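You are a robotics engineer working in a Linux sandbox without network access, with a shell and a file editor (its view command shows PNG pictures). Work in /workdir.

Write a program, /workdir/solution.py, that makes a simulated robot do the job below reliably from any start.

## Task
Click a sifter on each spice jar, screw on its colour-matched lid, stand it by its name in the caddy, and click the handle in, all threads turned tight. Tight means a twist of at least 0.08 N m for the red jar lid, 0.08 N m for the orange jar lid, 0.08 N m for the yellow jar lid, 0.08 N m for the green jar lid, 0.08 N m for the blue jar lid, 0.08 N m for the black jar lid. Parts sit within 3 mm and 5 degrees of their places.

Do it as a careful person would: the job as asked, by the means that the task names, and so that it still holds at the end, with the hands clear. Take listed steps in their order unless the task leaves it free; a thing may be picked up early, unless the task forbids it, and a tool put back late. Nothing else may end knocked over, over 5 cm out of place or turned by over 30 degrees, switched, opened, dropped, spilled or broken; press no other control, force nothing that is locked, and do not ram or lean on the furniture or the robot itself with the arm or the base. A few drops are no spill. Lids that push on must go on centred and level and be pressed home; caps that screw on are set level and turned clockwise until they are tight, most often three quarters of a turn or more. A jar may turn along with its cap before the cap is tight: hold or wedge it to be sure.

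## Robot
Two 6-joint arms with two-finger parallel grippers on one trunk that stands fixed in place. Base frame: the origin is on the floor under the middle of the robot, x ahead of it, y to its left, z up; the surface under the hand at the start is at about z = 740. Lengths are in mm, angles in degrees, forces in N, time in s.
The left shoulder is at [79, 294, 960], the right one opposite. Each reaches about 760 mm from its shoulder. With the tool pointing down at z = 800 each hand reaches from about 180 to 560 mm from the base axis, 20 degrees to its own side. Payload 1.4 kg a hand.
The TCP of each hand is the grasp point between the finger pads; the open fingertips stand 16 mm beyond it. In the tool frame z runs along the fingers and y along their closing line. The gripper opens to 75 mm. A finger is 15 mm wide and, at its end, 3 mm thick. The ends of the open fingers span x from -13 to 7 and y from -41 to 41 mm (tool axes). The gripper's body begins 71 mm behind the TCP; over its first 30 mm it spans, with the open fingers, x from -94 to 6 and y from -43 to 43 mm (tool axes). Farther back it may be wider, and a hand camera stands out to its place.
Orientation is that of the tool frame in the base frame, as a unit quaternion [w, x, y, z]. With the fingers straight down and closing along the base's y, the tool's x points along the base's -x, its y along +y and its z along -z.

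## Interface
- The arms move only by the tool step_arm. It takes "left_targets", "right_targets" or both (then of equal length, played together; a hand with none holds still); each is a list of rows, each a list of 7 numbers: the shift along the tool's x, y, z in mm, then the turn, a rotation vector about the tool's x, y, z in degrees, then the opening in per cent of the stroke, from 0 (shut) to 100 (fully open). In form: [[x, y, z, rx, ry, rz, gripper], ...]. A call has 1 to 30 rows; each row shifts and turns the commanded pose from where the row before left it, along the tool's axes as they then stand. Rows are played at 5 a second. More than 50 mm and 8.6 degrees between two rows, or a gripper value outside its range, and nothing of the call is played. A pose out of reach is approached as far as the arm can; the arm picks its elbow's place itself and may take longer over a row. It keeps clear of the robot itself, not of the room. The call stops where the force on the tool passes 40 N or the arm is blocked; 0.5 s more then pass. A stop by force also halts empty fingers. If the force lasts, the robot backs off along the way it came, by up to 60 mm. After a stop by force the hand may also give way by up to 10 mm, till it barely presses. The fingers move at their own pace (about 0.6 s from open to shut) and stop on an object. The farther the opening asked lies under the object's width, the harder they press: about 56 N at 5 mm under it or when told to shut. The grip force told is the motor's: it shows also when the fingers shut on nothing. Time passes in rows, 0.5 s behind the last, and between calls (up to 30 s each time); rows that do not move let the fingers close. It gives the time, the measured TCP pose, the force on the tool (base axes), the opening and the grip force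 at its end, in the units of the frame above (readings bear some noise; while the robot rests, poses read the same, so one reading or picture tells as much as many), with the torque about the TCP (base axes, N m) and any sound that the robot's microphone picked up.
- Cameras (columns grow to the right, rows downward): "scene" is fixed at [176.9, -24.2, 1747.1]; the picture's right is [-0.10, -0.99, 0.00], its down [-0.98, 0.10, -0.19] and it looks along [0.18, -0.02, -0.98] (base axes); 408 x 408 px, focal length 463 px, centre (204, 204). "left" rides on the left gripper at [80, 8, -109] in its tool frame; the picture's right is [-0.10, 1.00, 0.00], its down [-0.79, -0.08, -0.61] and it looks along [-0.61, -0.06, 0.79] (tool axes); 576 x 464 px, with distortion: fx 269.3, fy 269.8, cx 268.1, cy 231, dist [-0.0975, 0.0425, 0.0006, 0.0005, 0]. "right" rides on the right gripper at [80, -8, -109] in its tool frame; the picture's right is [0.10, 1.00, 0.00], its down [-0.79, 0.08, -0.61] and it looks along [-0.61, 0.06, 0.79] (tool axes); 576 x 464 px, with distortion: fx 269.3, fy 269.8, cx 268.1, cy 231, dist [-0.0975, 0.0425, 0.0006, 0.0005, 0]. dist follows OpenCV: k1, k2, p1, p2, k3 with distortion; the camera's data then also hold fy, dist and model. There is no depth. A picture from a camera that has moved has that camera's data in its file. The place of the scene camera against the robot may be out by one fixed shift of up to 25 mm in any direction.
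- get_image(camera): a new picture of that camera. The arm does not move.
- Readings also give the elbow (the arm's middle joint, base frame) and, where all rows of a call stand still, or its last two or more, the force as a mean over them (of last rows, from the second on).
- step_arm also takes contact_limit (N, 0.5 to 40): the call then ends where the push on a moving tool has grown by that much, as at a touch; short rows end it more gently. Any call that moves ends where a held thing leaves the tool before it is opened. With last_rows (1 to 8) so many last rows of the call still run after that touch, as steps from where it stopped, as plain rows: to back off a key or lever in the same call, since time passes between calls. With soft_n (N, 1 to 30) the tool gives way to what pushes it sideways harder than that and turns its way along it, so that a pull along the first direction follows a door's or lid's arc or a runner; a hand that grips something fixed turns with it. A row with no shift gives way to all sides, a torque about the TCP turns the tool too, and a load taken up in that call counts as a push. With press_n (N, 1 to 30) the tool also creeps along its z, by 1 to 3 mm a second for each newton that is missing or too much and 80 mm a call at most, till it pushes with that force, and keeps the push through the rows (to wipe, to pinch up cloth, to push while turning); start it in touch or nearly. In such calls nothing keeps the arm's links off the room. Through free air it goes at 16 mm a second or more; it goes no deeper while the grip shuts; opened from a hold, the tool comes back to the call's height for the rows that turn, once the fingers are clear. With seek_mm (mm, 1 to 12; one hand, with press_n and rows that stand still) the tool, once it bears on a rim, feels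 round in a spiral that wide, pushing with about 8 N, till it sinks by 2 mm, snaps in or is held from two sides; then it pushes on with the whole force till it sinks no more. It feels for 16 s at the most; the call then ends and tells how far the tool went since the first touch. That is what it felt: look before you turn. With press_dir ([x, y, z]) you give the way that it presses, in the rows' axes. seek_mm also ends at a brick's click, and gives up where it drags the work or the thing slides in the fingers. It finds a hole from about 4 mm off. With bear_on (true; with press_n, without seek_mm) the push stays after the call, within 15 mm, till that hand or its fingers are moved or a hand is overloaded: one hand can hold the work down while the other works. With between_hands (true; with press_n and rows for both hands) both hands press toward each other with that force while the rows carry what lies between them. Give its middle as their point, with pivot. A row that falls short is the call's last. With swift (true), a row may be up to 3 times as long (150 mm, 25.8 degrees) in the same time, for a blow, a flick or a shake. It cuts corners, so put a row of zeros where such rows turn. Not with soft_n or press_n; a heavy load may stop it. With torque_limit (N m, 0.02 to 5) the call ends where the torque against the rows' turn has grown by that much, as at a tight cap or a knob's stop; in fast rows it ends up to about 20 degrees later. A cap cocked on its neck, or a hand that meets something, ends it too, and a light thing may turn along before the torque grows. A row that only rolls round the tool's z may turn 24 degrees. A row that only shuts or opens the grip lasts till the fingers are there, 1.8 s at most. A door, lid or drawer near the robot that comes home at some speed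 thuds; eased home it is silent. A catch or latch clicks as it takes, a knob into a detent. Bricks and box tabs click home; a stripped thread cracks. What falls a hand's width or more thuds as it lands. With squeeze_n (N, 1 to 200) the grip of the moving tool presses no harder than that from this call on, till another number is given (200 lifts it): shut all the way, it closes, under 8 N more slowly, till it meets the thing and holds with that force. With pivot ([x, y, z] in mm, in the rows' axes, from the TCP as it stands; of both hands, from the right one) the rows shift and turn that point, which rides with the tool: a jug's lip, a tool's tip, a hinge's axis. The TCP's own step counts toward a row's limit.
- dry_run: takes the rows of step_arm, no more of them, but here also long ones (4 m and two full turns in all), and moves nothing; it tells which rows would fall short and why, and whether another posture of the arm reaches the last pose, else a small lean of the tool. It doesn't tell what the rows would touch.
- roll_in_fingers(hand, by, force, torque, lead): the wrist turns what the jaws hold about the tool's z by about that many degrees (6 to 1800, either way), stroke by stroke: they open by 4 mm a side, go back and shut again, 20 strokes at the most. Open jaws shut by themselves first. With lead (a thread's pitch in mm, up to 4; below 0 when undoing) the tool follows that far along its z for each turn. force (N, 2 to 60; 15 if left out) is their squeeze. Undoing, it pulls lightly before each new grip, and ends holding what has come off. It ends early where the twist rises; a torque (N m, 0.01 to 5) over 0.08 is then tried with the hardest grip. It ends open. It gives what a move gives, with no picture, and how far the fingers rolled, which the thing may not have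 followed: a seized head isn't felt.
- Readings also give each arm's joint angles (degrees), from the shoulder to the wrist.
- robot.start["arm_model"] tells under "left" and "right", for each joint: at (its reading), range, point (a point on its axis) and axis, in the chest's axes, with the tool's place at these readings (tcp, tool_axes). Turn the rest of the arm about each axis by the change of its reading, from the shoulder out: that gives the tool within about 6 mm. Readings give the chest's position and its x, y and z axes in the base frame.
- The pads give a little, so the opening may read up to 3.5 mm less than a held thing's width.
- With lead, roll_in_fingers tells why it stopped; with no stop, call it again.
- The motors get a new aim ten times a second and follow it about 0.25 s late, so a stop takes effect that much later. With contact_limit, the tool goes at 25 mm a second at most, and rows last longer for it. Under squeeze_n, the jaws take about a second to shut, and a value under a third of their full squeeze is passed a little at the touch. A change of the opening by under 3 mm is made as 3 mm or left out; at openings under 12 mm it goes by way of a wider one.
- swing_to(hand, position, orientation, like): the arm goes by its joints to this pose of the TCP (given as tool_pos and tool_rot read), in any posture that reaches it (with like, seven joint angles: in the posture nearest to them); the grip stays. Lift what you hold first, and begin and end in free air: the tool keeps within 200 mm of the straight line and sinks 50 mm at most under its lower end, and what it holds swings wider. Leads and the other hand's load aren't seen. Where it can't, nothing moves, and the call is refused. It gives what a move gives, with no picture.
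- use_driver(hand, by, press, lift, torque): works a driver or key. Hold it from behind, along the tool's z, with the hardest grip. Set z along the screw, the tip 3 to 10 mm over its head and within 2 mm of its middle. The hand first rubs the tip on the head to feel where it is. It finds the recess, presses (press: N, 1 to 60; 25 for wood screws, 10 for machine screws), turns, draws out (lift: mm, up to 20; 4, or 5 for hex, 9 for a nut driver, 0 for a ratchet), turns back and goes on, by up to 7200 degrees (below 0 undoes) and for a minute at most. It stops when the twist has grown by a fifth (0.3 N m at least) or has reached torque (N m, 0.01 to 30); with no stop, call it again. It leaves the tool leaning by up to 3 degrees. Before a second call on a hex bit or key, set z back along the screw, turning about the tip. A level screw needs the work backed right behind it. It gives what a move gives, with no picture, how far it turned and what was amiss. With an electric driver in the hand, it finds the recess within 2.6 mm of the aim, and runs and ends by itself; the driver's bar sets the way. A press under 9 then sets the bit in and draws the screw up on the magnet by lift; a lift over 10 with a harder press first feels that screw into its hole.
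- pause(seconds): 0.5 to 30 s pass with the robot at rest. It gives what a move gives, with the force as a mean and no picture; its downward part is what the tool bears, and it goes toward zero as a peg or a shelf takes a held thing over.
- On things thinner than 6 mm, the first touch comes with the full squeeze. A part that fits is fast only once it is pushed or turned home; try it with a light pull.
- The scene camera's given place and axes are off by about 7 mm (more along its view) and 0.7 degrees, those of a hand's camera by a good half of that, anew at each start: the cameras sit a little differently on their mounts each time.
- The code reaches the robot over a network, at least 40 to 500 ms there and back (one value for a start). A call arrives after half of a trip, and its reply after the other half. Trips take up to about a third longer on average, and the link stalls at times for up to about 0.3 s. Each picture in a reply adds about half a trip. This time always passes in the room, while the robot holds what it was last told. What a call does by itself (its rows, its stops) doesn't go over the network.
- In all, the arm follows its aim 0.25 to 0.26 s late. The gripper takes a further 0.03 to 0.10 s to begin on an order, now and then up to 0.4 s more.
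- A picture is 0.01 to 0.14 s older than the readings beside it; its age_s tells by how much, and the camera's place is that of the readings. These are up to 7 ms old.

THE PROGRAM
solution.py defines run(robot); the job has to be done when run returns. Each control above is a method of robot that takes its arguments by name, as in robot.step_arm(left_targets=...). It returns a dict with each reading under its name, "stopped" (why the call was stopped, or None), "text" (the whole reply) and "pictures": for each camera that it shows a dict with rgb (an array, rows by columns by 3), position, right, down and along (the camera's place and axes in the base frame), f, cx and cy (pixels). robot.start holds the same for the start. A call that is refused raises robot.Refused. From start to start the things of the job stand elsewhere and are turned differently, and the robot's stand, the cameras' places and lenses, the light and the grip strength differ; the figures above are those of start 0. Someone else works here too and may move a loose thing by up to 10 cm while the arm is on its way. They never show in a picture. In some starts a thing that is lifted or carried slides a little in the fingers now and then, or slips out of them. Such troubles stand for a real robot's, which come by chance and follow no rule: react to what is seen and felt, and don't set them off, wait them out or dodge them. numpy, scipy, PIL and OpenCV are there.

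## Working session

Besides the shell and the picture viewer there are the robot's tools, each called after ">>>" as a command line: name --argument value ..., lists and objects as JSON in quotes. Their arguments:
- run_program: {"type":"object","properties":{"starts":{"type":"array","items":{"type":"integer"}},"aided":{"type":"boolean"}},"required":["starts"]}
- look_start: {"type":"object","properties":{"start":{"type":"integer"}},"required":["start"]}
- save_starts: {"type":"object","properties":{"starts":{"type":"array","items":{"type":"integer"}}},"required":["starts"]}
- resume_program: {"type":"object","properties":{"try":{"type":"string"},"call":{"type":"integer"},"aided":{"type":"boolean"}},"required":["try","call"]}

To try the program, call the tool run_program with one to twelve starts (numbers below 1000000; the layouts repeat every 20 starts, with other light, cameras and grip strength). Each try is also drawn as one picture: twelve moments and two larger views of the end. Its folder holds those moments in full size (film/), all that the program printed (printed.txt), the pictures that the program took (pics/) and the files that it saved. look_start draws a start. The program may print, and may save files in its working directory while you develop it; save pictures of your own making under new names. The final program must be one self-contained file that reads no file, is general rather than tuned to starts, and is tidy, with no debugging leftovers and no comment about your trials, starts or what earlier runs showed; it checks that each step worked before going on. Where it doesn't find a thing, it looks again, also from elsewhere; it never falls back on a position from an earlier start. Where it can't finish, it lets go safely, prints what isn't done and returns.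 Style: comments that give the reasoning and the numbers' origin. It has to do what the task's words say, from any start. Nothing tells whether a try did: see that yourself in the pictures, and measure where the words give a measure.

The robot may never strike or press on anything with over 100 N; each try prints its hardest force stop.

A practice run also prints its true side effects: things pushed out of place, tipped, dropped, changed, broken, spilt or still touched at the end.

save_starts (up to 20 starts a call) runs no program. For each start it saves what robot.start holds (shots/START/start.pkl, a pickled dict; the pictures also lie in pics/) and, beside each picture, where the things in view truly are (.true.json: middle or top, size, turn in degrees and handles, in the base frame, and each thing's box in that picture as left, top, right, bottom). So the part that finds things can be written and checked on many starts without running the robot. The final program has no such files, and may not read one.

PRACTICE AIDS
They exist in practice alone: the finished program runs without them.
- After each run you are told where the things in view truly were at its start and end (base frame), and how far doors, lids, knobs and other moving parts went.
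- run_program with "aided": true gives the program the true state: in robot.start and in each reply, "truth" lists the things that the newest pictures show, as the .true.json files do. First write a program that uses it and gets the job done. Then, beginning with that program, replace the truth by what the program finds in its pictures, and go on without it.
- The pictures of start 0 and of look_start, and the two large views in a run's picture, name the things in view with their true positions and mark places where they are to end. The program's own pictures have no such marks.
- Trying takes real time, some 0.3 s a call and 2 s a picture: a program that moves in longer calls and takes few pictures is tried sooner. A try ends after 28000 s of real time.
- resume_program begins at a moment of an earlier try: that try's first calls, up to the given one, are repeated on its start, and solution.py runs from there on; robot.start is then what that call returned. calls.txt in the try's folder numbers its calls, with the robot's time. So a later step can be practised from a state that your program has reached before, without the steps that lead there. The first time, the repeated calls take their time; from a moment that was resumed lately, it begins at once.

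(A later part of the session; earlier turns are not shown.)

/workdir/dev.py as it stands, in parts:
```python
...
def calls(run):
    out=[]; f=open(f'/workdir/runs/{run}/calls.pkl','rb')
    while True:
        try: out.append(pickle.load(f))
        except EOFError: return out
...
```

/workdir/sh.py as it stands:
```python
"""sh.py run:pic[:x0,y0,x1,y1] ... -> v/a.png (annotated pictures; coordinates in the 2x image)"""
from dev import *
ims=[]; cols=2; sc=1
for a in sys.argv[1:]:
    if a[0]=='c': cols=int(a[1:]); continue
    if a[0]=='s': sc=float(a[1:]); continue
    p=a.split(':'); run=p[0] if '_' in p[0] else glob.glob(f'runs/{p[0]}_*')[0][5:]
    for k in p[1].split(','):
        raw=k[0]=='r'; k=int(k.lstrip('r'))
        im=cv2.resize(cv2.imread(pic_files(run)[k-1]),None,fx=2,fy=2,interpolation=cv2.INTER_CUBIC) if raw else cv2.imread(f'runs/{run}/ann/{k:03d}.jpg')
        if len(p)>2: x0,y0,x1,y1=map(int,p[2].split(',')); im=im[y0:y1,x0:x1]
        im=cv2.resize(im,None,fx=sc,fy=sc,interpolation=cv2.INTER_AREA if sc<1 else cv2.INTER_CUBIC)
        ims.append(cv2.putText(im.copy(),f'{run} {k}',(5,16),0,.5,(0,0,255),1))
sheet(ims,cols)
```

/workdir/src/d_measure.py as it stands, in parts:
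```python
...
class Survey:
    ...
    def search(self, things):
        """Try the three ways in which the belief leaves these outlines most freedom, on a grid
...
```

View /workdir/v/a.png

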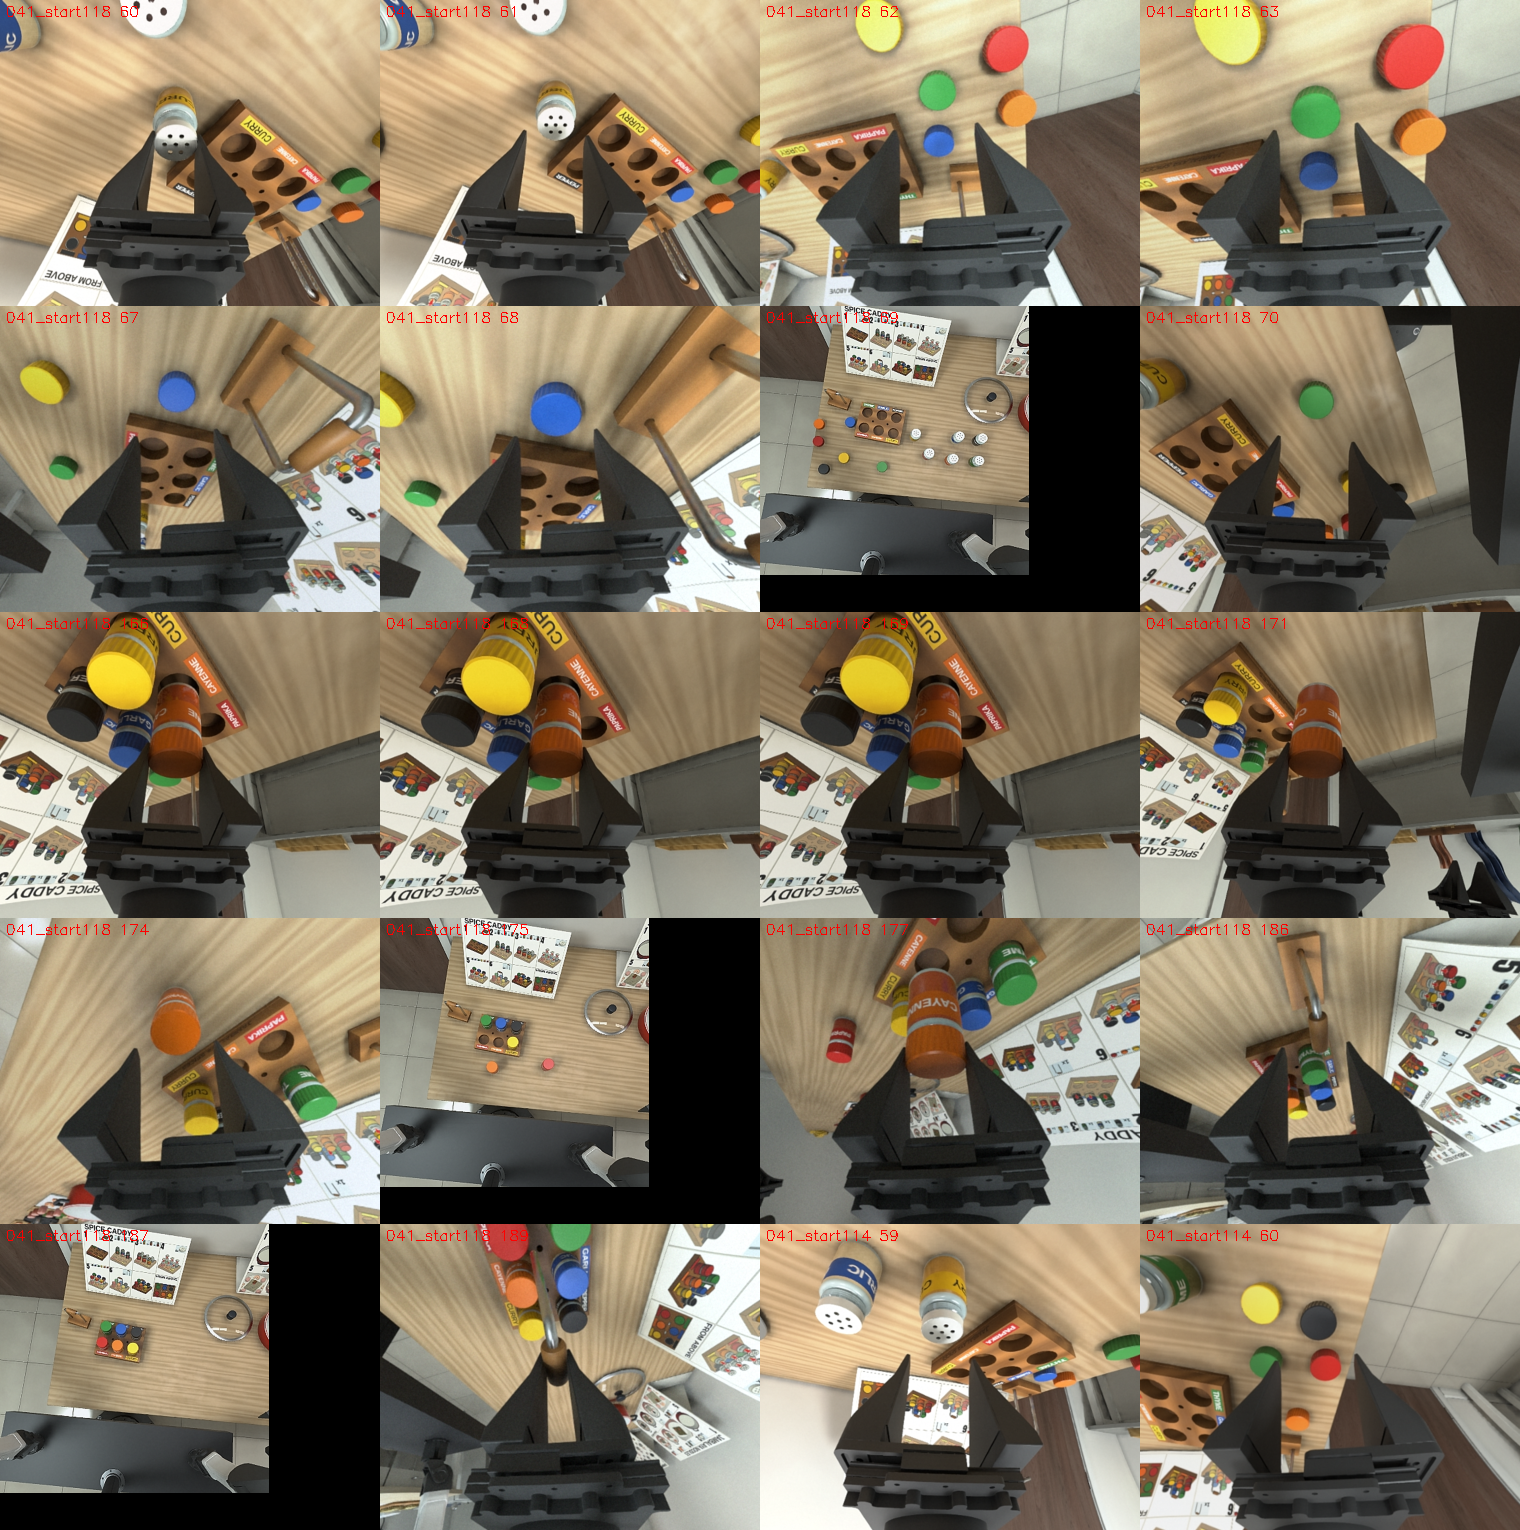

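```bash
cd /workdir && cmp solution.py solution_041.py && ls runs/040_start220 && grep -n -i -m12 -E "tq|twist" runs/040_start220/log.txt | cut -c1-220; sed -n 1,60p trial.py
```

```text
ann
calls.pkl
calls.txt
film
film.png
log.txt
pics
printed.txt
solution.py
src.py
state
80:[104|220]   bear F=4 miss [ 0.3  0.1 -0.2] z=72.8 hd=5 ft [1.6 0.7 5. ] tq=0.040 w=36.4 
82:[105|222]   bear F=0 miss [-0.3  0.5 -0.3] z=72.0 hd=5 ft [ 0.8  0.4 -0.4] tq=0.050 w=36.4 snap
96:[126|256]   bear F=4 miss [ 0.2  0.2 -0.1] z=72.8 hd=8 ft [ 0.  -0.3  3.6] tq=-0.010 w=36.0 
98:[127|259]   bear F=0 miss [-0.5 -0.  -0.3] z=72.0 hd=8 ft [ 0.4  0.1 -1.1] tq=0.000 w=36.0 snap
112:[146|290]   bear F=4 miss [-0.1 -0.6 -0. ] z=72.9 hd=-21 ft [-0.8 -0.9  4.4] tq=0.010 w=36.0 
114:[147|292]   bear F=0 miss [-0.4 -0.6 -0.2] z=72.1 hd=-21 ft [ 0.  -0.4  0. ] tq=-0.010 w=36.0 snap
128:[167|325]   bear F=4 miss [-0.1  0.1  0.3] z=73.1 hd=-11 ft [-1.9 -0.3  4.3] tq=-0.010 w=36.4 
130:[168|328]   bear F=0 miss [-0.   0.1 -0.1] z=72.2 hd=-11 ft [ 0.1  0.5 -1.4] tq=0.000 w=36.4 snap
144:[189|358]   bear F=4 miss [-0.1  0.2  0.1] z=73.0 hd=24 ft [2.2 0.7 5. ] tq=-0.020 w=35.9 
146:[190|361]   bear F=0 miss [-0.7 -0.2 -0.1] z=72.2 hd=24 ft [-1.  -0.9 -0.7] tq=0.000 w=35.9 snap
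160:[209|393]   bear F=4 miss [0.8 0.3 1. ] z=73.9 hd=-23 ft [ 1.2 -0.3  5.5] tq=-0.030 w=36.6 
162:[210|396]   bear F=0 miss [0.  0.  0.4] z=72.7 hd=-23 ft [-0.3  1.2  0.8] tq=-0.050 w=36.6 snap
"""dev wrapper: logs, annotated pictures, state snapshots"""
import sys; sys.path.insert(0,'/workdir')
import dev, os, pickle, time, traceback, numpy as np, cv2
COL={'paprika':'red','cayenne':'orange','curry':'yellow','thyme':'green','garlic':'blue','pepper':'black'}
def build(src=None):
    S=dev.load(src); sys.modules['sol']=S; return S
class Stop(BaseException): pass
def instrument(S,R,out,pics=True,snap=True):
    def log(*a): print('[%d|%.0f]'%(R.n,R.clock),*a,file=out,flush=True)
    said=set()
    def pr(*a):
        log('PRINT',*a)
        if a not in said and (len(said)<8 or 'Setback' not in a[0]): print(*a); said.add(a)
    S.print=pr
    S.log=log; depth=[0]
    def fmt(x):
        if isinstance(x,S.Arm): return x.hand[0].upper()
        if isinstance(x,(float,np.floating)): return '%.1f'%x
        if isinstance(x,np.ndarray): return str(np.round(x[:3,3] if x.ndim==2 else x,1))
        if isinstance(x,(tuple,list)): return '('+','.join(map(fmt,x))+')'
        return '' if callable(x) or isinstance(x,dict) else str(x)
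    def wrap(cls,name,after=None,before=True):
        if not hasattr(cls,name): return
        f=getattr(cls,name)
        def g(s,*a,**k):
            if before: log(name,*map(fmt,a))
            r=f(s,*a,**k)
            if after: after(s,r,*a)
            return r
        setattr(cls,name,g)
    for n in 'pick set_down shift insert press_home click_sifter put_lid_on turn_lid tighten stand_in_well fit_handle put_back unload comb_table overview lay_anew lay_down lay_aside'.split(): wrap(S.Job,n)
    wrap(S.Job,'clasp',lambda s,r,a,t,*_:log('  clasped w=%.1f'%a.width,'local',fmt(t.local())),False)
    def settled(a,r,goal,point,*_): log('  settled',fmt(a.miss(goal,point)),'rot',fmt(S.twist(goal,a.pose())[3:]))
    wrap(S.Arm,'settle',settled,False)
    def bore(a,r,poses,forces,point,*_): log('  bear F=%.0f'%forces[-1],'miss',fmt(a.miss(poses[-1],point)),'z=%.1f'%(S.carry(a.pose(),point)[2]-740),'hd=%.0f'%S.attitude(a.pose())[0],'ft',fmt(a.force),'tq=%.3f'%a.twist,'w=%.1f'%a.width,a.reply.get('heard') or '')
    wrap(S.Arm,'bear',bore,False)
    study=S.Room.study
    def st(s,survey):
        before={t:t.at.copy() for t in s.known}; held={a:(a.held,a.held.local()) for a in s.arms if a.held}; ap={a:a.pose() for a in s.arms}
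        t0=time.process_time(); r=study(s,survey); R.k=R.pics
        if R.pre: before,held,ap=R.pre; R.pre=None
        a=next((a for a in s.arms if a.mount[0] in survey.camera_index),None)
        sup=[v for t,v in survey.support.items() if survey.visible[t]>.5]
        msg='  pic %d %s n=%d sup=%.2f'%(R.k,a.hand if a else 'scene',len(sup),np.median(sup) if sup else 0)
        if a: msg+=' dhand '+fmt(S.twist(ap[a],a.pose())[:3])
        for a,(h,l) in held.items(): msg+=' held %.2f d%s'%(survey.support.get(h,0),fmt(S.twist(l,h.local())))
        mv=['%s%s'%(t,fmt(t.at-before[t])) for t in s.known if t in before and t.holder is None and np.linalg.norm(t.at-before[t])>4]
        if mv and R.k>4: msg+=' MOVED '+';'.join(mv)
        new=[str(t) for t in s.known if t not in before]
        if new: msg+=' new %d'%len(new)
        fl=['%s %.2f@%.0f'%(t,survey.support.get(t,-1),S.bearing(t.pose()[:3,0])) for t in s.known if t.fallen]
        if fl: msg+=' FALLEN '+','.join(fl)
        if s.missed: msg+=' MISSED '+','.join(map(str,s.missed))
        log(msg,'cpu %.1f'%(time.process_time()-t0))
        if pics: os.makedirs('ann',exist_ok=True); cv2.imwrite('ann/%03d.jpg'%R.k,dev.draw(S,survey),[cv2.IMWRITE_JPEG_QUALITY,85])
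        return r
    S.Room.study=st; R.pre=None
    def pre(s): R.pre={t:t.at.copy() for t in s.known},{a:(a.held,a.held.local()) for a in s.arms if a.held},{a:a.pose() for a in s.arms}
    vo,lfa=S.Room.view_of,S.Room.look_from_above
    def view_of(s,a):
```

>>> run_program --starts '[120,121,122,123,124,125,126,127]'

```text
start 120: the program ran to its end; ended at 1400 s after 692 calls; force stops 0; side effects: none; picture: runs/042_start120/film.png
truly, at the start (base frame, mm): spice caddy middle [507.0, -5.0, 755.0], turned 75.0 degrees; paprika jar middle [531.0, -250.0, 780.0], turned -115.0 degrees; cayenne jar middle [397.0, -362.0, 780.0], turned -12.0 degrees; curry jar middle [343.0, -176.0, 780.0], turned 25.0 degrees; thyme jar middle [531.0, -175.0, 780.0], turned -115.0 degrees; garlic jar middle [438.0, -244.0, 780.0], turned -80.0 degrees; pepper jar middle [593.0, -334.0, 780.0], turned -76.0 degrees; sifter middle [343.0, -101.0, 745.0], turned -4.0 degrees; red jar lid middle [382.0, 246.0, 751.0], turned 167.0 degrees; sifter middle [283.0, -103.0, 745.0], turned -78.0 degrees; orange jar lid middle [492.0, 251.0, 751.0], turned 24.0 degrees; sifter middle [214.0, -76.0, 745.0], turned -71.0 degrees; yellow jar lid middle [312.0, 103.0, 751.0], turned 27.0 degrees; sifter middle [344.0, -38.0, 745.0], turned -86.0 degrees; green jar lid middle [390.0, 163.0, 751.0], turned 0.0 degrees; sifter middle [251.0, 3.0, 745.0], turned -86.0 degrees
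truly, at the end (base frame, mm): spice caddy middle [507.0, -5.0, 755.0], turned 75.0 degrees; paprika jar middle [524.0, -77.0, 788.0], turned -83.0 degrees; cayenne jar middle [541.0, -14.0, 788.0], turned -19.0 degrees; curry jar middle [559.0, 50.0, 788.0], turned 11.0 degrees; thyme jar middle [454.0, -59.0, 788.0], turned 166.0 degrees; garlic jar middle [471.0, 4.0, 788.0], turned -90.0 degrees; pepper jar middle [488.0, 68.0, 788.0], turned -80.0 degrees; red jar lid middle [524.0, -77.0, 821.0], turned 62.0 degrees; orange jar lid middle [541.0, -14.0, 821.0], turned -87.0 degrees; yellow jar lid middle [559.0, 50.0, 821.0], turned 48.0 degrees; green jar lid middle [454.0, -59.0, 821.0], turned -120.0 degrees; blue jar lid middle [471.0, 4.0, 821.0], turned -51.0 degrees; black jar lid middle [488.0, 68.0, 821.0], turned 157.0 degrees; caddy handle middle [507.0, -6.0, 820.0], turned -105.0 degrees
The job is done.

start 121: the program ran to its end; ended at 1473 s after 764 calls; force stops 0; side effects: none; picture: runs/042_start121/film.png
truly, at the start (base frame, mm): spice caddy middle [555.0, 46.0, 755.0], turned -24.0 degrees; paprika jar middle [678.0, -122.0, 780.0], turned -86.0 degrees; cayenne jar middle [444.0, -298.0, 780.0], turned 21.0 degrees; curry jar middle [415.0, -134.0, 780.0], turned 52.0 degrees; thyme jar middle [592.0, -132.0, 780.0], turned -116.0 degrees; garlic jar middle [496.0, -174.0, 780.0], turned -97.0 degrees; pepper jar middle [596.0, -268.0, 780.0], turned -66.0 degrees; sifter middle [249.0, -71.0, 745.0], turned -66.0 degrees; red jar lid middle [426.0, 281.0, 751.0], turned 131.0 degrees; sifter middle [261.0, 16.0, 745.0], turned -78.0 degrees; orange jar lid middle [576.0, 262.0, 751.0], turned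 -99.0 degrees; sifter middle [284.0, 99.0, 745.0], turned -108.0 degrees; yellow jar lid middle [289.0, 178.0, 751.0], turned 50.0 degrees; sifter middle [339.0, -114.0, 745.0], turned -71.0 degrees; green jar lid middle [370.0, 193.0, 751.0], turned -65.0 degrees; sifter middle [348.0, 12.0, 745.0], turned -78.0 degrees
truly, at the end (base frame, mm): spice caddy middle [555.0, 45.0, 755.0], turned -24.0 degrees; paprika jar middle [478.0, 39.0, 788.0], turned -72.0 degrees; cayenne jar middle [538.0, 12.0, 788.0], turned -15.0 degrees; curry jar middle [600.0, -14.0, 788.0], turned 27.0 degrees; thyme jar middle [509.0, 106.0, 788.0], turned -166.0 degrees; garlic jar middle [569.0, 80.0, 788.0], turned -89.0 degrees; pepper jar middle [628.0, 51.0, 788.0], turned -56.0 degrees; red jar lid middle [478.0, 39.0, 821.0], turned 32.0 degrees; orange jar lid middle [538.0, 12.0, 821.0], turned 77.0 degrees; yellow jar lid middle [600.0, -14.0, 821.0], turned -24.0 degrees; green jar lid middle [509.0, 106.0, 821.0], turned -172.0 degrees; blue jar lid middle [569.0, 80.0, 821.0], turned -163.0 degrees; black jar lid middle [628.0, 51.0, 821.0], turned -87.0 degrees; caddy handle middle [555.0, 45.0, 820.0], turned -24.0 degrees
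Setback: the right arm stopped in row 4 (right hand): the arm was blocked.
Setback: the right arm stopped in row 8 (right hand): the held thing left the tool.
The job is done.

start 122: the program ran to its end; ended at 1465 s after 709 calls; force stops 0; side effects: none; picture: runs/042_start122/film.png
truly, at the start (base frame, mm): spice caddy middle [496.0, 36.0, 755.0], turned -89.0 degrees; paprika jar middle [646.0, -142.0, 780.0], turned -99.0 degrees; cayenne jar middle [452.0, -288.0, 780.0], turned -131.0 degrees; curry jar middle [488.0, -115.0, 780.0], turned -141.0 degrees; thyme jar middle [642.0, -34.0, 780.0], turned 61.0 degrees; garlic jar middle [347.0, -176.0, 780.0], turned 142.0 degrees; pepper jar middle [488.0, -208.0, 780.0], turned 86.0 degrees; sifter middle [307.0, -85.0, 745.0], turned -93.0 degrees; red jar lid middle [426.0, 286.0, 751.0], turned -88.0 degrees; sifter middle [232.0, -14.0, 745.0], turned -89.0 degrees; orange jar lid middle [538.0, 283.0, 751.0], turned -86.0 degrees; sifter middle [269.0, 91.0, 745.0], turned -86.0 degrees; yellow jar lid middle [272.0, 165.0, 751.0], turned -44.0 degrees; sifter middle [371.0, -46.0, 745.0], turned -51.0 degrees; green jar lid middle [357.0, 213.0, 751.0], turned -23.0 degrees; sifter middle [353.0, 62.0, 745.0], turned -153.0 degrees
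truly, at the end (base frame, mm): spice caddy middle [496.0, 36.0, 755.0], turned -89.0 degrees; paprika jar middle [458.0, 102.0, 788.0], turned -137.0 degrees; cayenne jar middle [459.0, 36.0, 788.0], turned 106.0 degrees; curry jar middle [460.0, -29.0, 788.0], turned 97.0 degrees; thyme jar middle [530.0, 103.0, 788.0], turned 6.0 degrees; garlic jar middle [530.0, 37.0, 788.0], turned 123.0 degrees; pepper jar middle [531.0, -30.0, 788.0], turned 76.0 degrees; red jar lid middle [458.0, 102.0, 821.0], turned -107.0 degrees; orange jar lid middle [459.0, 36.0, 821.0], turned 85.0 degrees; yellow jar lid middle [460.0, -29.0, 821.0], turned -88.0 degrees; green jar lid middle [530.0, 103.0, 821.0], turned -147.0 degrees; blue jar lid middle [530.0, 37.0, 821.0], turned -139.0 degrees; black jar lid middle [531.0, -30.0, 821.0], turned -96.0 degrees; caddy handle middle [496.0, 36.0, 820.0], turned -89.0 degrees
Setback: the sifter has been moved.
Setback: the right arm stopped in row 5 (right hand): the held thing left the tool.
The job is done.

start 123: the program ran to its end; ended at 1292 s after 682 calls; force stops 0; side effects: none; picture: runs/042_start123/film.png
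truly, at the start (base frame, mm): spice caddy middle [492.0, -59.0, 755.0], turned -91.0 degrees; paprika jar middle [531.0, -300.0, 780.0], turned -115.0 degrees; cayenne jar middle [364.0, -317.0, 780.0], turned 148.0 degrees; curry jar middle [434.0, -221.0, 780.0], turned -63.0 degrees; thyme jar middle [617.0, -233.0, 780.0], turned 27.0 degrees; garlic jar middle [534.0, -212.0, 780.0], turned -71.0 degrees; pepper jar middle [442.0, -332.0, 780.0], turned -60.0 degrees; sifter middle [210.0, -189.0, 745.0], turned -83.0 degrees; red jar lid middle [381.0, 198.0, 751.0], turned 96.0 degrees; sifter middle [233.0, -101.0, 745.0], turned -90.0 degrees; orange jar lid middle [470.0, 169.0, 751.0], turned -95.0 degrees; sifter middle [192.0, 29.0, 745.0], turned -96.0 degrees; yellow jar lid middle [247.0, 93.0, 751.0], turned -162.0 degrees; sifter middle [349.0, -181.0, 745.0], turned -21.0 degrees; green jar lid middle [366.0, 44.0, 751.0], turned -91.0 degrees; sifter middle [309.0, -96.0, 745.0], turned 61.0 degrees
truly, at the end (base frame, mm): spice caddy middle [492.0, -59.0, 755.0], turned -91.0 degrees; paprika jar middle [455.0, 6.0, 788.0], turned -123.0 degrees; cayenne jar middle [455.0, -57.0, 788.0], turned 177.0 degrees; curry jar middle [454.0, -124.0, 788.0], turned -9.0 degrees; thyme jar middle [527.0, 6.0, 788.0], turned 7.0 degrees; garlic jar middle [527.0, -58.0, 788.0], turned -79.0 degrees; pepper jar middle [526.0, -126.0, 788.0], turned -22.0 degrees; red jar lid middle [455.0, 6.0, 821.0], turned 13.0 degrees; orange jar lid middle [455.0, -57.0, 821.0], turned -127.0 degrees; yellow jar lid middle [454.0, -124.0, 821.0], turned -162.0 degrees; green jar lid middle [527.0, 6.0, 821.0], turned -83.0 degrees; blue jar lid middle [527.0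, -58.0, 821.0], turned -72.0 degrees; black jar lid middle [526.0, -126.0, 821.0], turned 130.0 degrees; caddy handle middle [492.0, -59.0, 820.0], turned -91.0 degrees
Setback: the orange jar has been moved.
The job is done.

start 124: the program ran to its end; ended at 1591 s after 746 calls; force stops 0; side effects: none; picture: runs/042_start124/film.png
truly, at the start (base frame, mm): spice caddy middle [481.0, -60.0, 755.0], turned -90.0 degrees; paprika jar middle [619.0, -289.0, 780.0], turned -129.0 degrees; cayenne jar middle [418.0, -375.0, 780.0], turned 152.0 degrees; curry jar middle [412.0, -236.0, 780.0], turned 83.0 degrees; thyme jar middle [604.0, -159.0, 780.0], turned 164.0 degrees; garlic jar middle [539.0, -315.0, 780.0], turned -120.0 degrees; pepper jar middle [731.0, -357.0, 780.0], turned 152.0 degrees; sifter middle [338.0, -245.0, 745.0], turned -63.0 degrees; red jar lid middle [431.0, 181.0, 751.0], turned -90.0 degrees; sifter middle [256.0, -151.0, 745.0], turned -65.0 degrees; orange jar lid middle [499.0, 172.0, 751.0], turned -165.0 degrees; sifter middle [252.0, 18.0, 745.0], turned -63.0 degrees; yellow jar lid middle [324.0, 96.0, 751.0], turned -80.0 degrees; sifter middle [346.0, -154.0, 745.0], turned -154.0 degrees; green jar lid middle [402.0, 102.0, 751.0], turned -139.0 degrees; sifter middle [326.0, -77.0, 745.0], turned -111.0 degrees
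truly, at the end (base frame, mm): spice caddy middle [481.0, -60.0, 755.0], turned -90.0 degrees; paprika jar middle [444.0, 5.0, 788.0], turned 11.0 degrees; cayenne jar middle [444.0, -60.0, 788.0], turned -130.0 degrees; curry jar middle [444.0, -125.0, 788.0], turned 128.0 degrees; thyme jar middle [516.0, 6.0, 788.0], turned -176.0 degrees; garlic jar middle [516.0, -60.0, 788.0], turned 109.0 degrees; pepper jar middle [516.0, -127.0, 788.0], turned 34.0 degrees; red jar lid middle [444.0, 5.0, 821.0], turned -41.0 degrees; orange jar lid middle [444.0, -60.0, 821.0], turned -173.0 degrees; yellow jar lid middle [444.0, -125.0, 821.0], turned -131.0 degrees; green jar lid middle [516.0, 6.0, 821.0], turned 97.0 degrees; blue jar lid middle [516.0, -60.0, 821.0], turned -35.0 degrees; black jar lid middle [516.0, -127.0, 821.0], turned -4.0 degrees; caddy handle middle [481.0, -60.0, 820.0], turned -90.0 degrees
Setback: the green jar has been moved.
Setback: the left arm stopped in row 8 (left hand): the held thing left the tool.
The job is done.

start 125: the program ran to its end; ended at 1363 s after 713 calls; force stops 0; side effects: none; picture: runs/042_start125/film.png
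truly, at the start (base frame, mm): spice caddy middle [514.0, -109.0, 755.0], turned -136.0 degrees; paprika jar middle [400.0, -331.0, 780.0], turned -152.0 degrees; cayenne jar middle [236.0, -221.0, 780.0], turned 115.0 degrees; curry jar middle [380.0, -228.0, 780.0], turned 1.0 degrees; thyme jar middle [501.0, -308.0, 780.0], turned -136.0 degrees; garlic jar middle [338.0, -293.0, 780.0], turned 54.0 degrees; pepper jar middle [237.0, -359.0, 780.0], turned -112.0 degrees; sifter middle [308.0, -11.0, 745.0], turned -164.0 degrees; red jar lid middle [645.0, 106.0, 751.0], turned -135.0 degrees; sifter middle [350.0, 36.0, 745.0], turned -135.0 degrees; orange jar lid middle [691.0, 41.0, 751.0], turned -138.0 degrees; sifter middle [392.0, 91.0, 745.0], turned -135.0 degrees; yellow jar lid middle [478.0, 154.0, 751.0], turned 105.0 degrees; sifter middle [328.0, -90.0, 745.0], turned -43.0 degrees; green jar lid middle [551.0, 75.0, 751.0], turned 1.0 degrees; sifter middle [397.0, -28.0, 745.0], turned -110.0 degrees
truly, at the end (base frame, mm): spice caddy middle [514.0, -109.0, 755.0], turned -136.0 degrees; paprika jar middle [536.0, -38.0, 788.0], turned 163.0 degrees; cayenne jar middle [489.0, -83.0, 788.0], turned 128.0 degrees; curry jar middle [441.0, -128.0, 788.0], turned -14.0 degrees; thyme jar middle [585.0, -89.0, 788.0], turned 52.0 degrees; pepper jar middle [491.0, -179.0, 788.0], turned -164.0 degrees; sifter middle [491.0, -179.0, 825.0], turned 116.0 degrees; red jar lid middle [536.0, -38.0, 821.0], turned 39.0 degrees; orange jar lid middle [489.0, -83.0, 821.0], turned 173.0 degrees; sifter middle [585.0, -89.0, 825.0], turned 2.0 degrees; yellow jar lid middle [441.0, -128.0, 821.0], turned 113.0 degrees; green jar lid middle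 [585.0, -89.0, 821.0], turned 134.0 degrees; sifter middle [489.0, -83.0, 825.0], turned -151.0 degrees; blue jar lid middle [538.0, -135.0, 821.0], turned 62.0 degrees; sifter middle [441.0, -128.0, 825.0], turned 112.0 degrees; black jar lid middle [491.0, -179.0, 821.0], turned -142.0 degrees
The job is done.

start 126: the program ran to its end; ended at 1594 s after 736 calls; force stops 0; side effects: none; picture: runs/042_start126/film.png
truly, at the start (base frame, mm): spice caddy middle [455.0, -5.0, 755.0], turned 175.0 degrees; paprika jar middle [512.0, -158.0, 780.0], turned -76.0 degrees; cayenne jar middle [391.0, -357.0, 780.0], turned -150.0 degrees; curry jar middle [388.0, -146.0, 780.0], turned -51.0 degrees; thyme jar middle [581.0, -176.0, 780.0], turned -171.0 degrees; garlic jar middle [361.0, -248.0, 780.0], turned -100.0 degrees; pepper jar middle [476.0, -251.0, 780.0], turned -106.0 degrees; sifter middle [201.0, -101.0, 745.0], turned -106.0 degrees; red jar lid middle [373.0, 223.0, 751.0], turned -86.0 degrees; sifter middle [202.0, -31.0, 745.0], turned -102.0 degrees; orange jar lid middle [464.0, 231.0, 751.0], turned -91.0 degrees; sifter middle [284.0, 19.0, 745.0], turned -88.0 degrees; yellow jar lid middle [260.0, 159.0, 751.0], turned -77.0 degrees; sifter middle [296.0, -171.0, 745.0], turned 152.0 degrees; green jar lid middle [387.0, 143.0, 751.0], turned 89.0 degrees; sifter middle [292.0, -50.0, 745.0], turned 94.0 degrees
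truly, at the end (base frame, mm): spice caddy middle [455.0, -5.0, 755.0], turned 175.0 degrees; paprika jar middle [523.0, 24.0, 788.0], turned -27.0 degrees; cayenne jar middle [457.0, 30.0, 788.0], turned -176.0 degrees; curry jar middle [392.0, 36.0, 788.0], turned -138.0 degrees; thyme jar middle [516.0, -47.0, 788.0], turned 166.0 degrees; garlic jar middle [451.0, -42.0, 788.0], turned 164.0 degrees; pepper jar middle [386.0, -36.0, 788.0], turned -171.0 degrees; red jar lid middle [523.0, 24.0, 821.0], turned -29.0 degrees; orange jar lid middle [457.0, 30.0, 821.0], turned 146.0 degrees; yellow jar lid middle [392.0, 36.0, 821.0], turned -122.0 degrees; green jar lid middle [516.0, -47.0, 821.0], turned -3.0 degrees; blue jar lid middle [451.0, -42.0, 821.0], turned 80.0 degrees; black jar lid middle [386.0, -36.0, 821.0], turned 53.0 degrees; caddy handle middle [454.0, -5.0, 820.0], turned 175.0 degrees
Setback: the yellow jar is gone from its place, and may be in the way.
The job is done.

start 127: the program ran to its end; ended at 1272 s after 673 calls; force stops 0; side effects: none; picture: runs/042_start127/film.png
truly, at the start (base frame, mm): spice caddy middle [504.0, -73.0, 755.0], turned 164.0 degrees; paprika jar middle [600.0, -302.0, 780.0], turned -111.0 degrees; cayenne jar middle [411.0, -461.0, 780.0], turned 66.0 degrees; curry jar middle [346.0, -175.0, 780.0], turned -90.0 degrees; thyme jar middle [521.0, -266.0, 780.0], turned -149.0 degrees; garlic jar middle [400.0, -264.0, 780.0], turned -78.0 degrees; pepper jar middle [616.0, -385.0, 780.0], turned -139.0 degrees; sifter middle [316.0, -259.0, 745.0], turned 13.0 degrees; red jar lid middle [358.0, 173.0, 751.0], turned -104.0 degrees; sifter middle [223.0, -190.0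, 745.0], turned -95.0 degrees; orange jar lid middle [437.0, 203.0, 751.0], turned -75.0 degrees; sifter middle [195.0, 6.0, 745.0], turned -83.0 degrees; yellow jar lid middle [221.0, 83.0, 751.0], turned -116.0 degrees; sifter middle [237.0, -117.0, 745.0], turned -62.0 degrees; green jar lid middle [370.0, 92.0, 751.0], turned 179.0 degrees; sifter middle [329.0, -111.0, 745.0], turned 134.0 degrees
truly, at the end (base frame, mm): spice caddy middle [504.0, -73.0, 755.0], turned 164.0 degrees; paprika jar middle [576.0, -58.0, 788.0], turned -106.0 degrees; cayenne jar middle [513.0, -39.0, 788.0], turned 82.0 degrees; curry jar middle [451.0, -21.0, 788.0], turned -137.0 degrees; thyme jar middle [557.0, -126.0, 788.0], turned -165.0 degrees; garlic jar middle [493.0, -108.0, 788.0], turned -179.0 degrees; pepper jar middle [432.0, -90.0, 788.0], turned 150.0 degrees; red jar lid middle [576.0, -58.0, 821.0], turned -121.0 degrees; orange jar lid middle [513.0, -39.0, 821.0], turned 116.0 degrees; yellow jar lid middle [451.0, -21.0, 821.0], turned -156.0 degrees; green jar lid middle [557.0, -126.0, 821.0], turned -124.0 degrees; blue jar lid middle [493.0, -108.0, 821.0], turned 131.0 degrees; black jar lid middle [432.0, -90.0, 821.0], turned -31.0 degrees; caddy handle middle [504.0, -73.0, 820.0], turned 164.0 degrees
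Setback: the black lid has been moved.
Setback: the black lid has been moved.
The job is done.
```

```bash
cd /workdir; python - <<'EOF'
for s in (121,122,124,125):
    n=0; out=[]
    for l in open(f'runs/042_start{s}/calls.txt'):
        p=l.split()
        if p[3]=='get_image': n+=1
        if p[3]=='swing_to': out.append((p[0],p[1],n))
    print(s,out,'pics',n)
import glob,re,numpy as np
fin=[]
for f in sorted(glob.glob('runs/040_*/log.txt')):
    cur=None
    for l in open(f):
        if 'turn_lid' in l: cur=[]
        elif cur is not None:
            m=re.search(r'bear F=(\d+).*tq=(-?[\d.]+)',l)
            if m and int(m[1])>0: cur.append((int(m[1]),float(m[2])))
            if ' pic ' in l and cur:
                hard=[t for F,t in cur if F>12]; free=[t for F,t in cur if F<=12]
                if len(hard)>1: fin.append((min(hard[-2:]),np.median(free) if free else .03))
                cur=None
fin=np.array(fin); print(len(fin),'lids: final twist min/median/max',fin[:,0].min(),np.median(fin[:,0]),fin[:,0].max(),'net of free running',(fin[:,0]-fin[:,1]).min().round(3),np.median(fin[:,0]-fin[:,1]))
EOF
grep -l "may not be tight" runs/04[12]_*/printed.txt | wc -l
```

```text
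121 [('579', '1139.4', 122), ('633', '1228.0', 135), ('686', '1325.8', 146), ('730', '1409.5', 157), ('749', '1444.6', 161)] pics 164
122 [('635', '1317.5', 126), ('676', '1400.0', 137)] pics 144
124 [('707', '1508.2', 143), ('712', '1519.3', 144)] pics 151
125 [] pics 147
72 lids: final twist min/median/max 0.11 0.16 0.24 net of free running 0.09 0.1275
0
```

View /workdir/runs/042_start125/film.png

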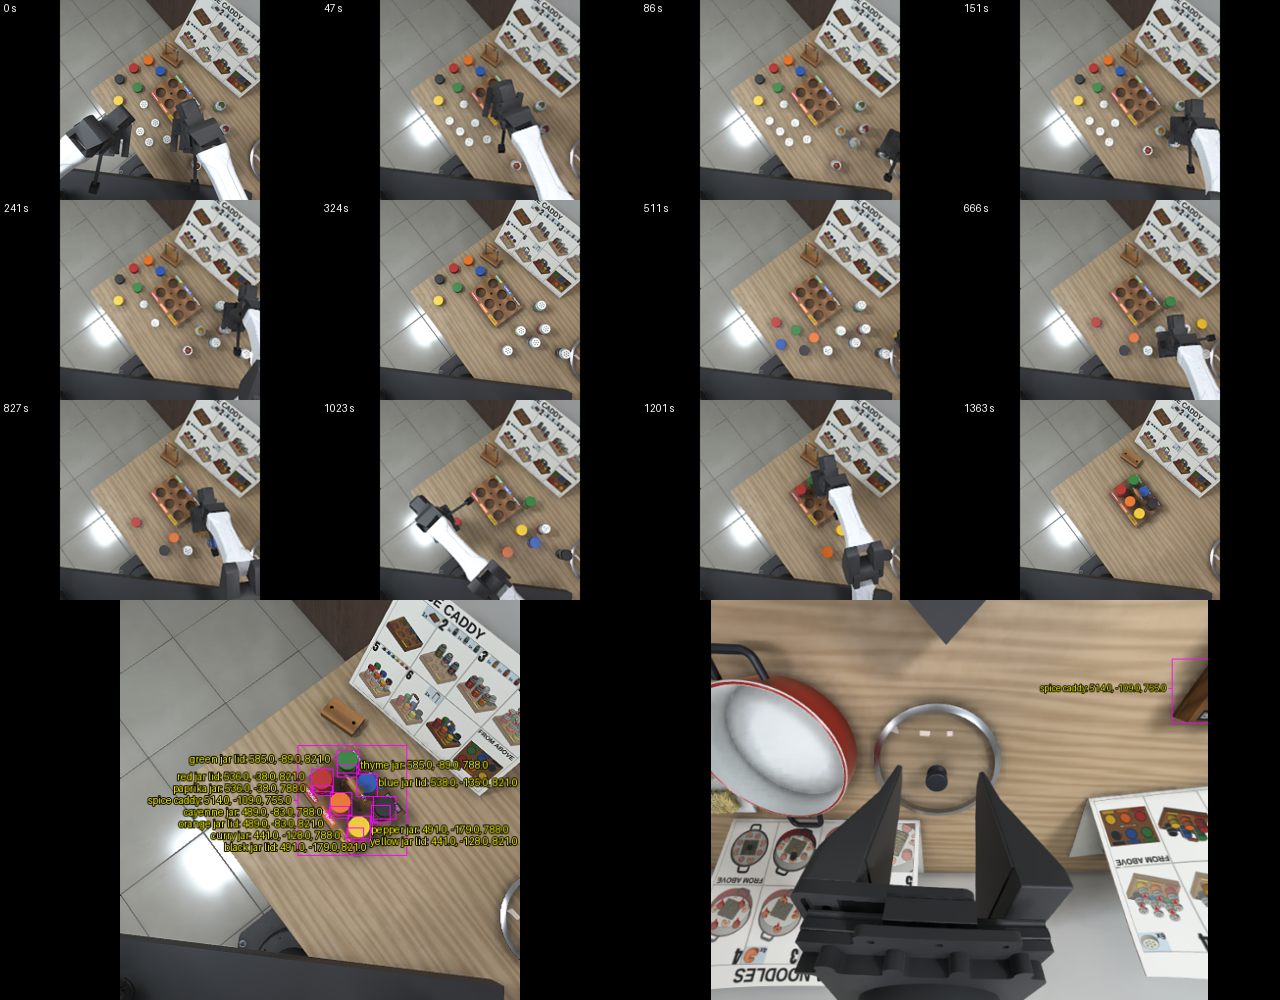

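```bash
cd /workdir && python sh.py c4 s0.36 042_start125:r145,r146,r147 042_start121:r122,r123,r135,r136,r146,r147,r157,r158 042_start122:r126,r127,r137,r138 042_start124:r143,r144,r145 041_start114:r21,r22 041_start118:r13,r14,r15 && echo ok; sed -n 570,585p runs/042_start121/calls.txt
```

```text
ok
570 1124.6 s get_image
571 1126.5 s step_arm
572 1126.5 s get_image
573 1128.4 s step_arm
574 1129.8 s step_arm
575 1131.1 s step_arm
576 1132.3 s step_arm
577 1136.7 s step_arm
578 1138.6 s step_arm
579 1139.4 s swing_to
580 1144.1 s step_arm
581 1144.2 s get_image
582 1147.7 s step_arm
583 1147.8 s get_image
584 1150.5 s step_arm
585 1151.5 s step_arm
```

View /workdir/v/a.png

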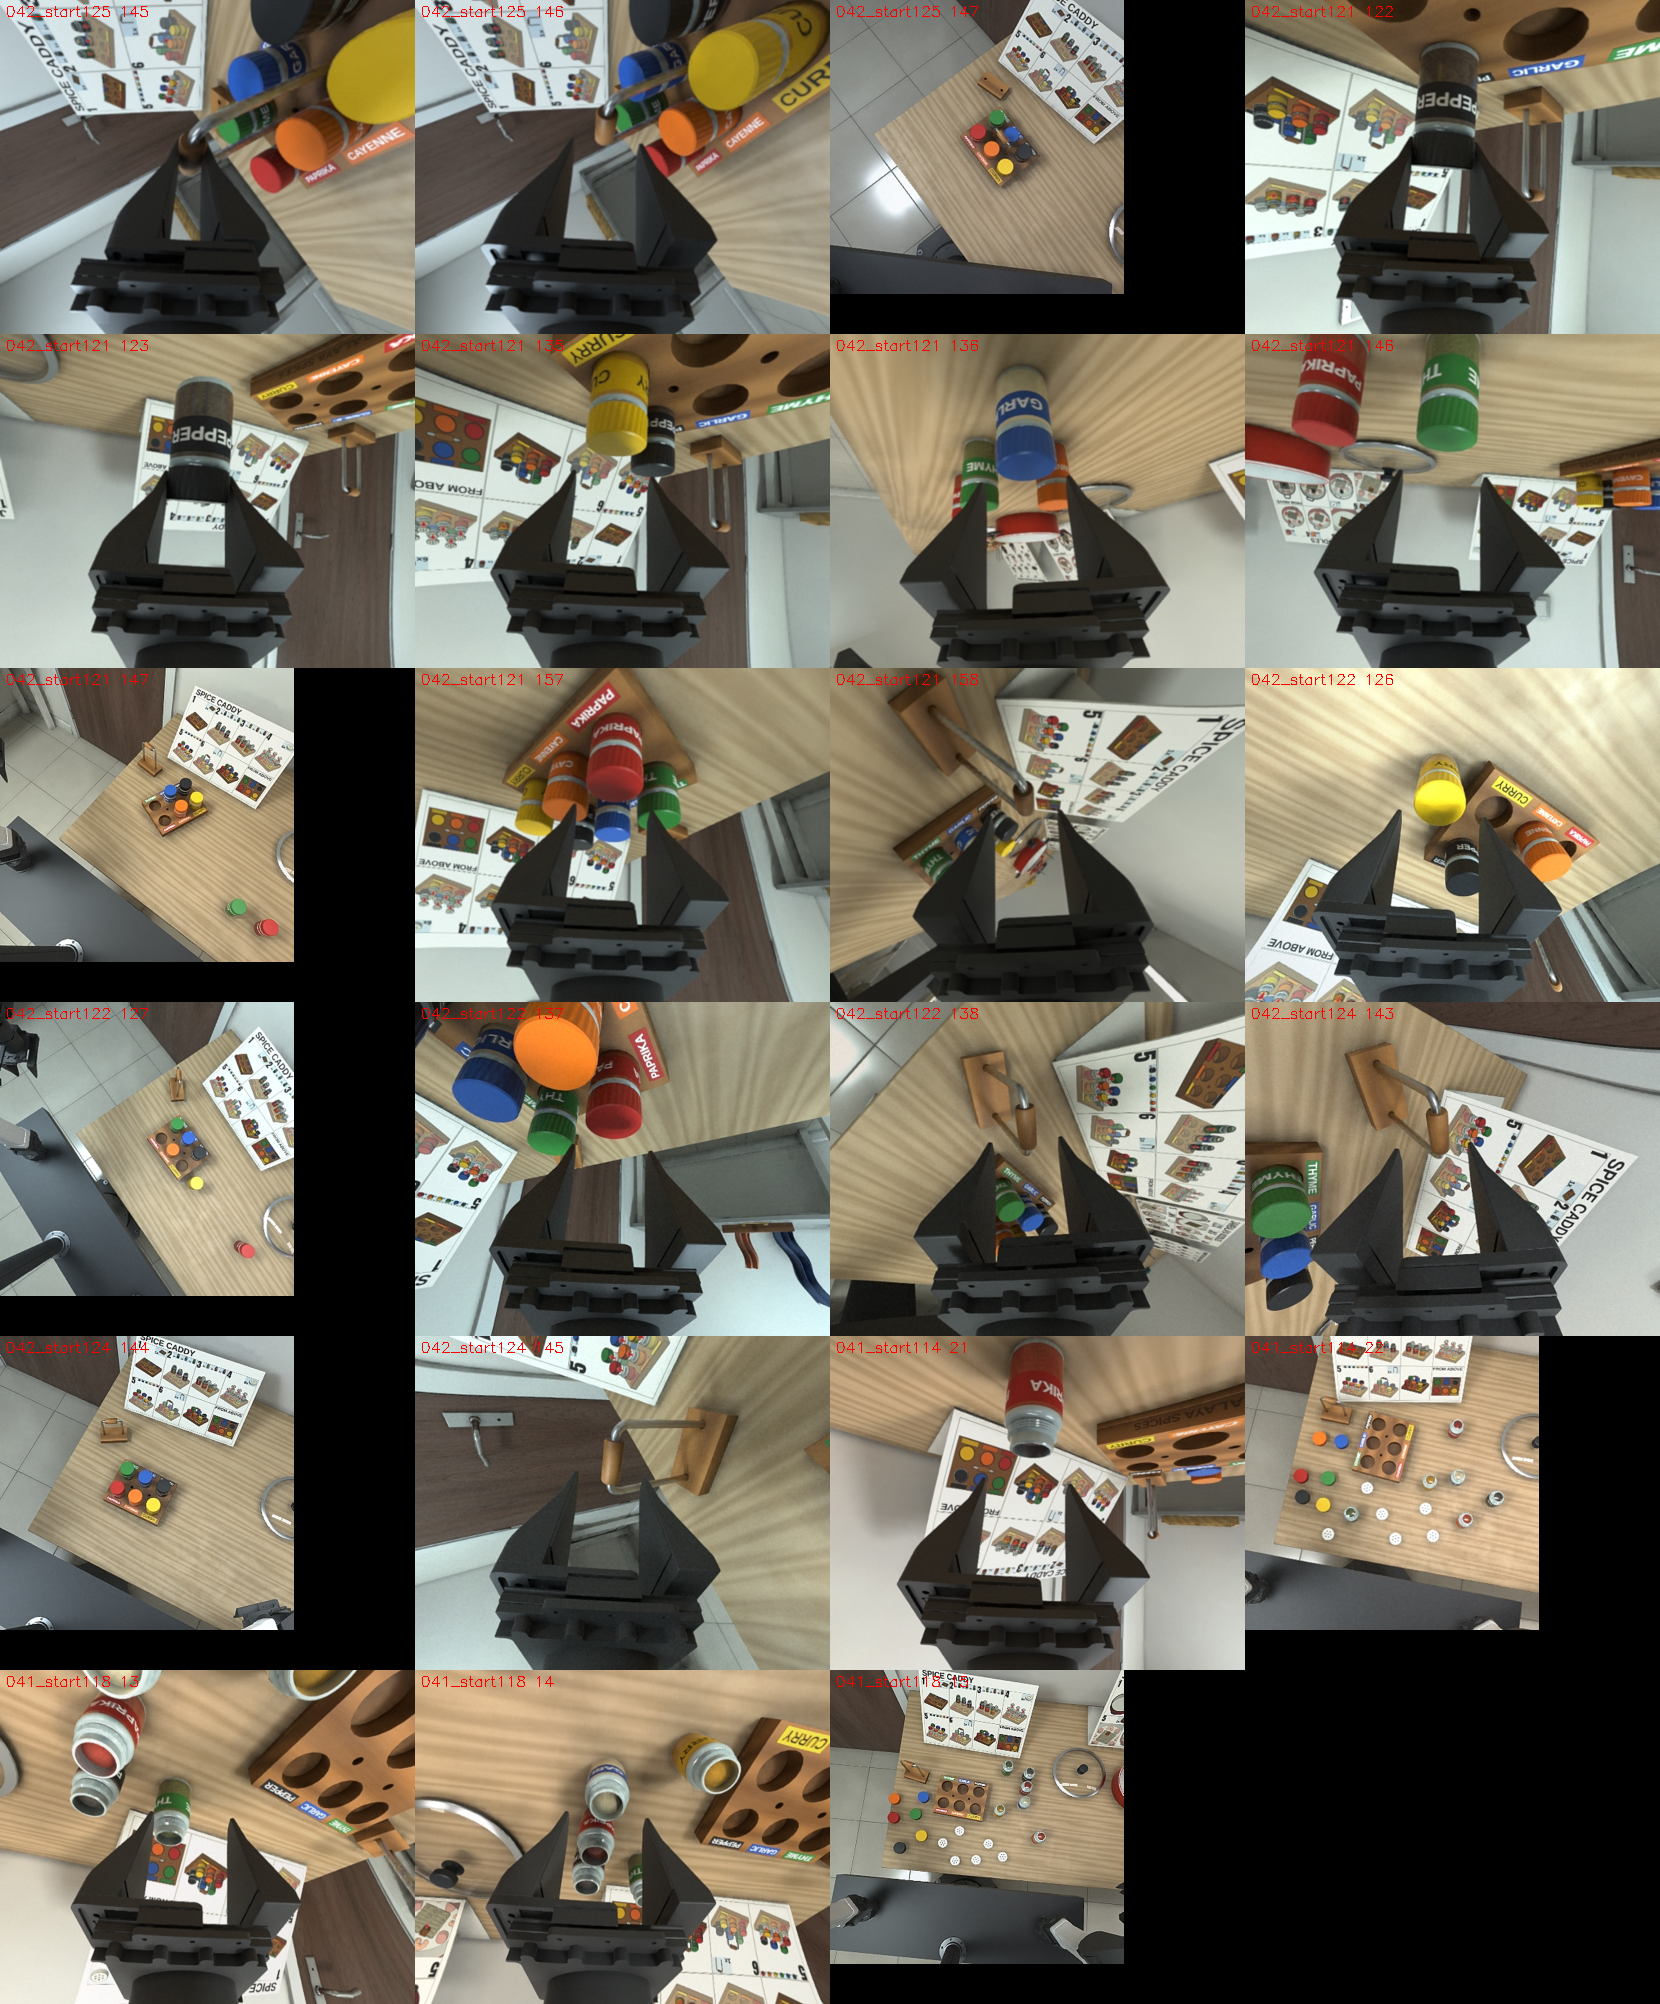

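```bash
cd /workdir && cmp solution.py runs/042_start127/solution.py && cmp solution.py runs/041_start108/solution.py && echo "solution.py is the tested file" && cat runs/04[12]_*/printed.txt | sed -E 's/row [0-9]+ \((left|right) hand\)/row/; s/the (left|right) arm/an arm/' | sort | uniq -c | sort -rn
```

```text
solution.py is the tested file
     20 The job is done.
      8 Setback: an arm stopped in row: the held thing left the tool.
      2 Setback: the sifter has been moved.
      2 Setback: the red jar has been moved.
      2 Setback: the black lid has been moved.
      1 Setback: the yellow jar is gone from its place, and may be in the way.
      1 Setback: the orange lid is gone from its place, and may be in the way.
      1 Setback: the orange lid has been moved.
      1 Setback: the orange lid doesn't lie in the fingers as it should.
      1 Setback: the orange jar keeps landing on the rim of the caddy.
      1 Setback: the orange jar has been moved.
      1 Setback: the green jar has been moved.
      1 Setback: an arm stopped in row: the arm was blocked.
```

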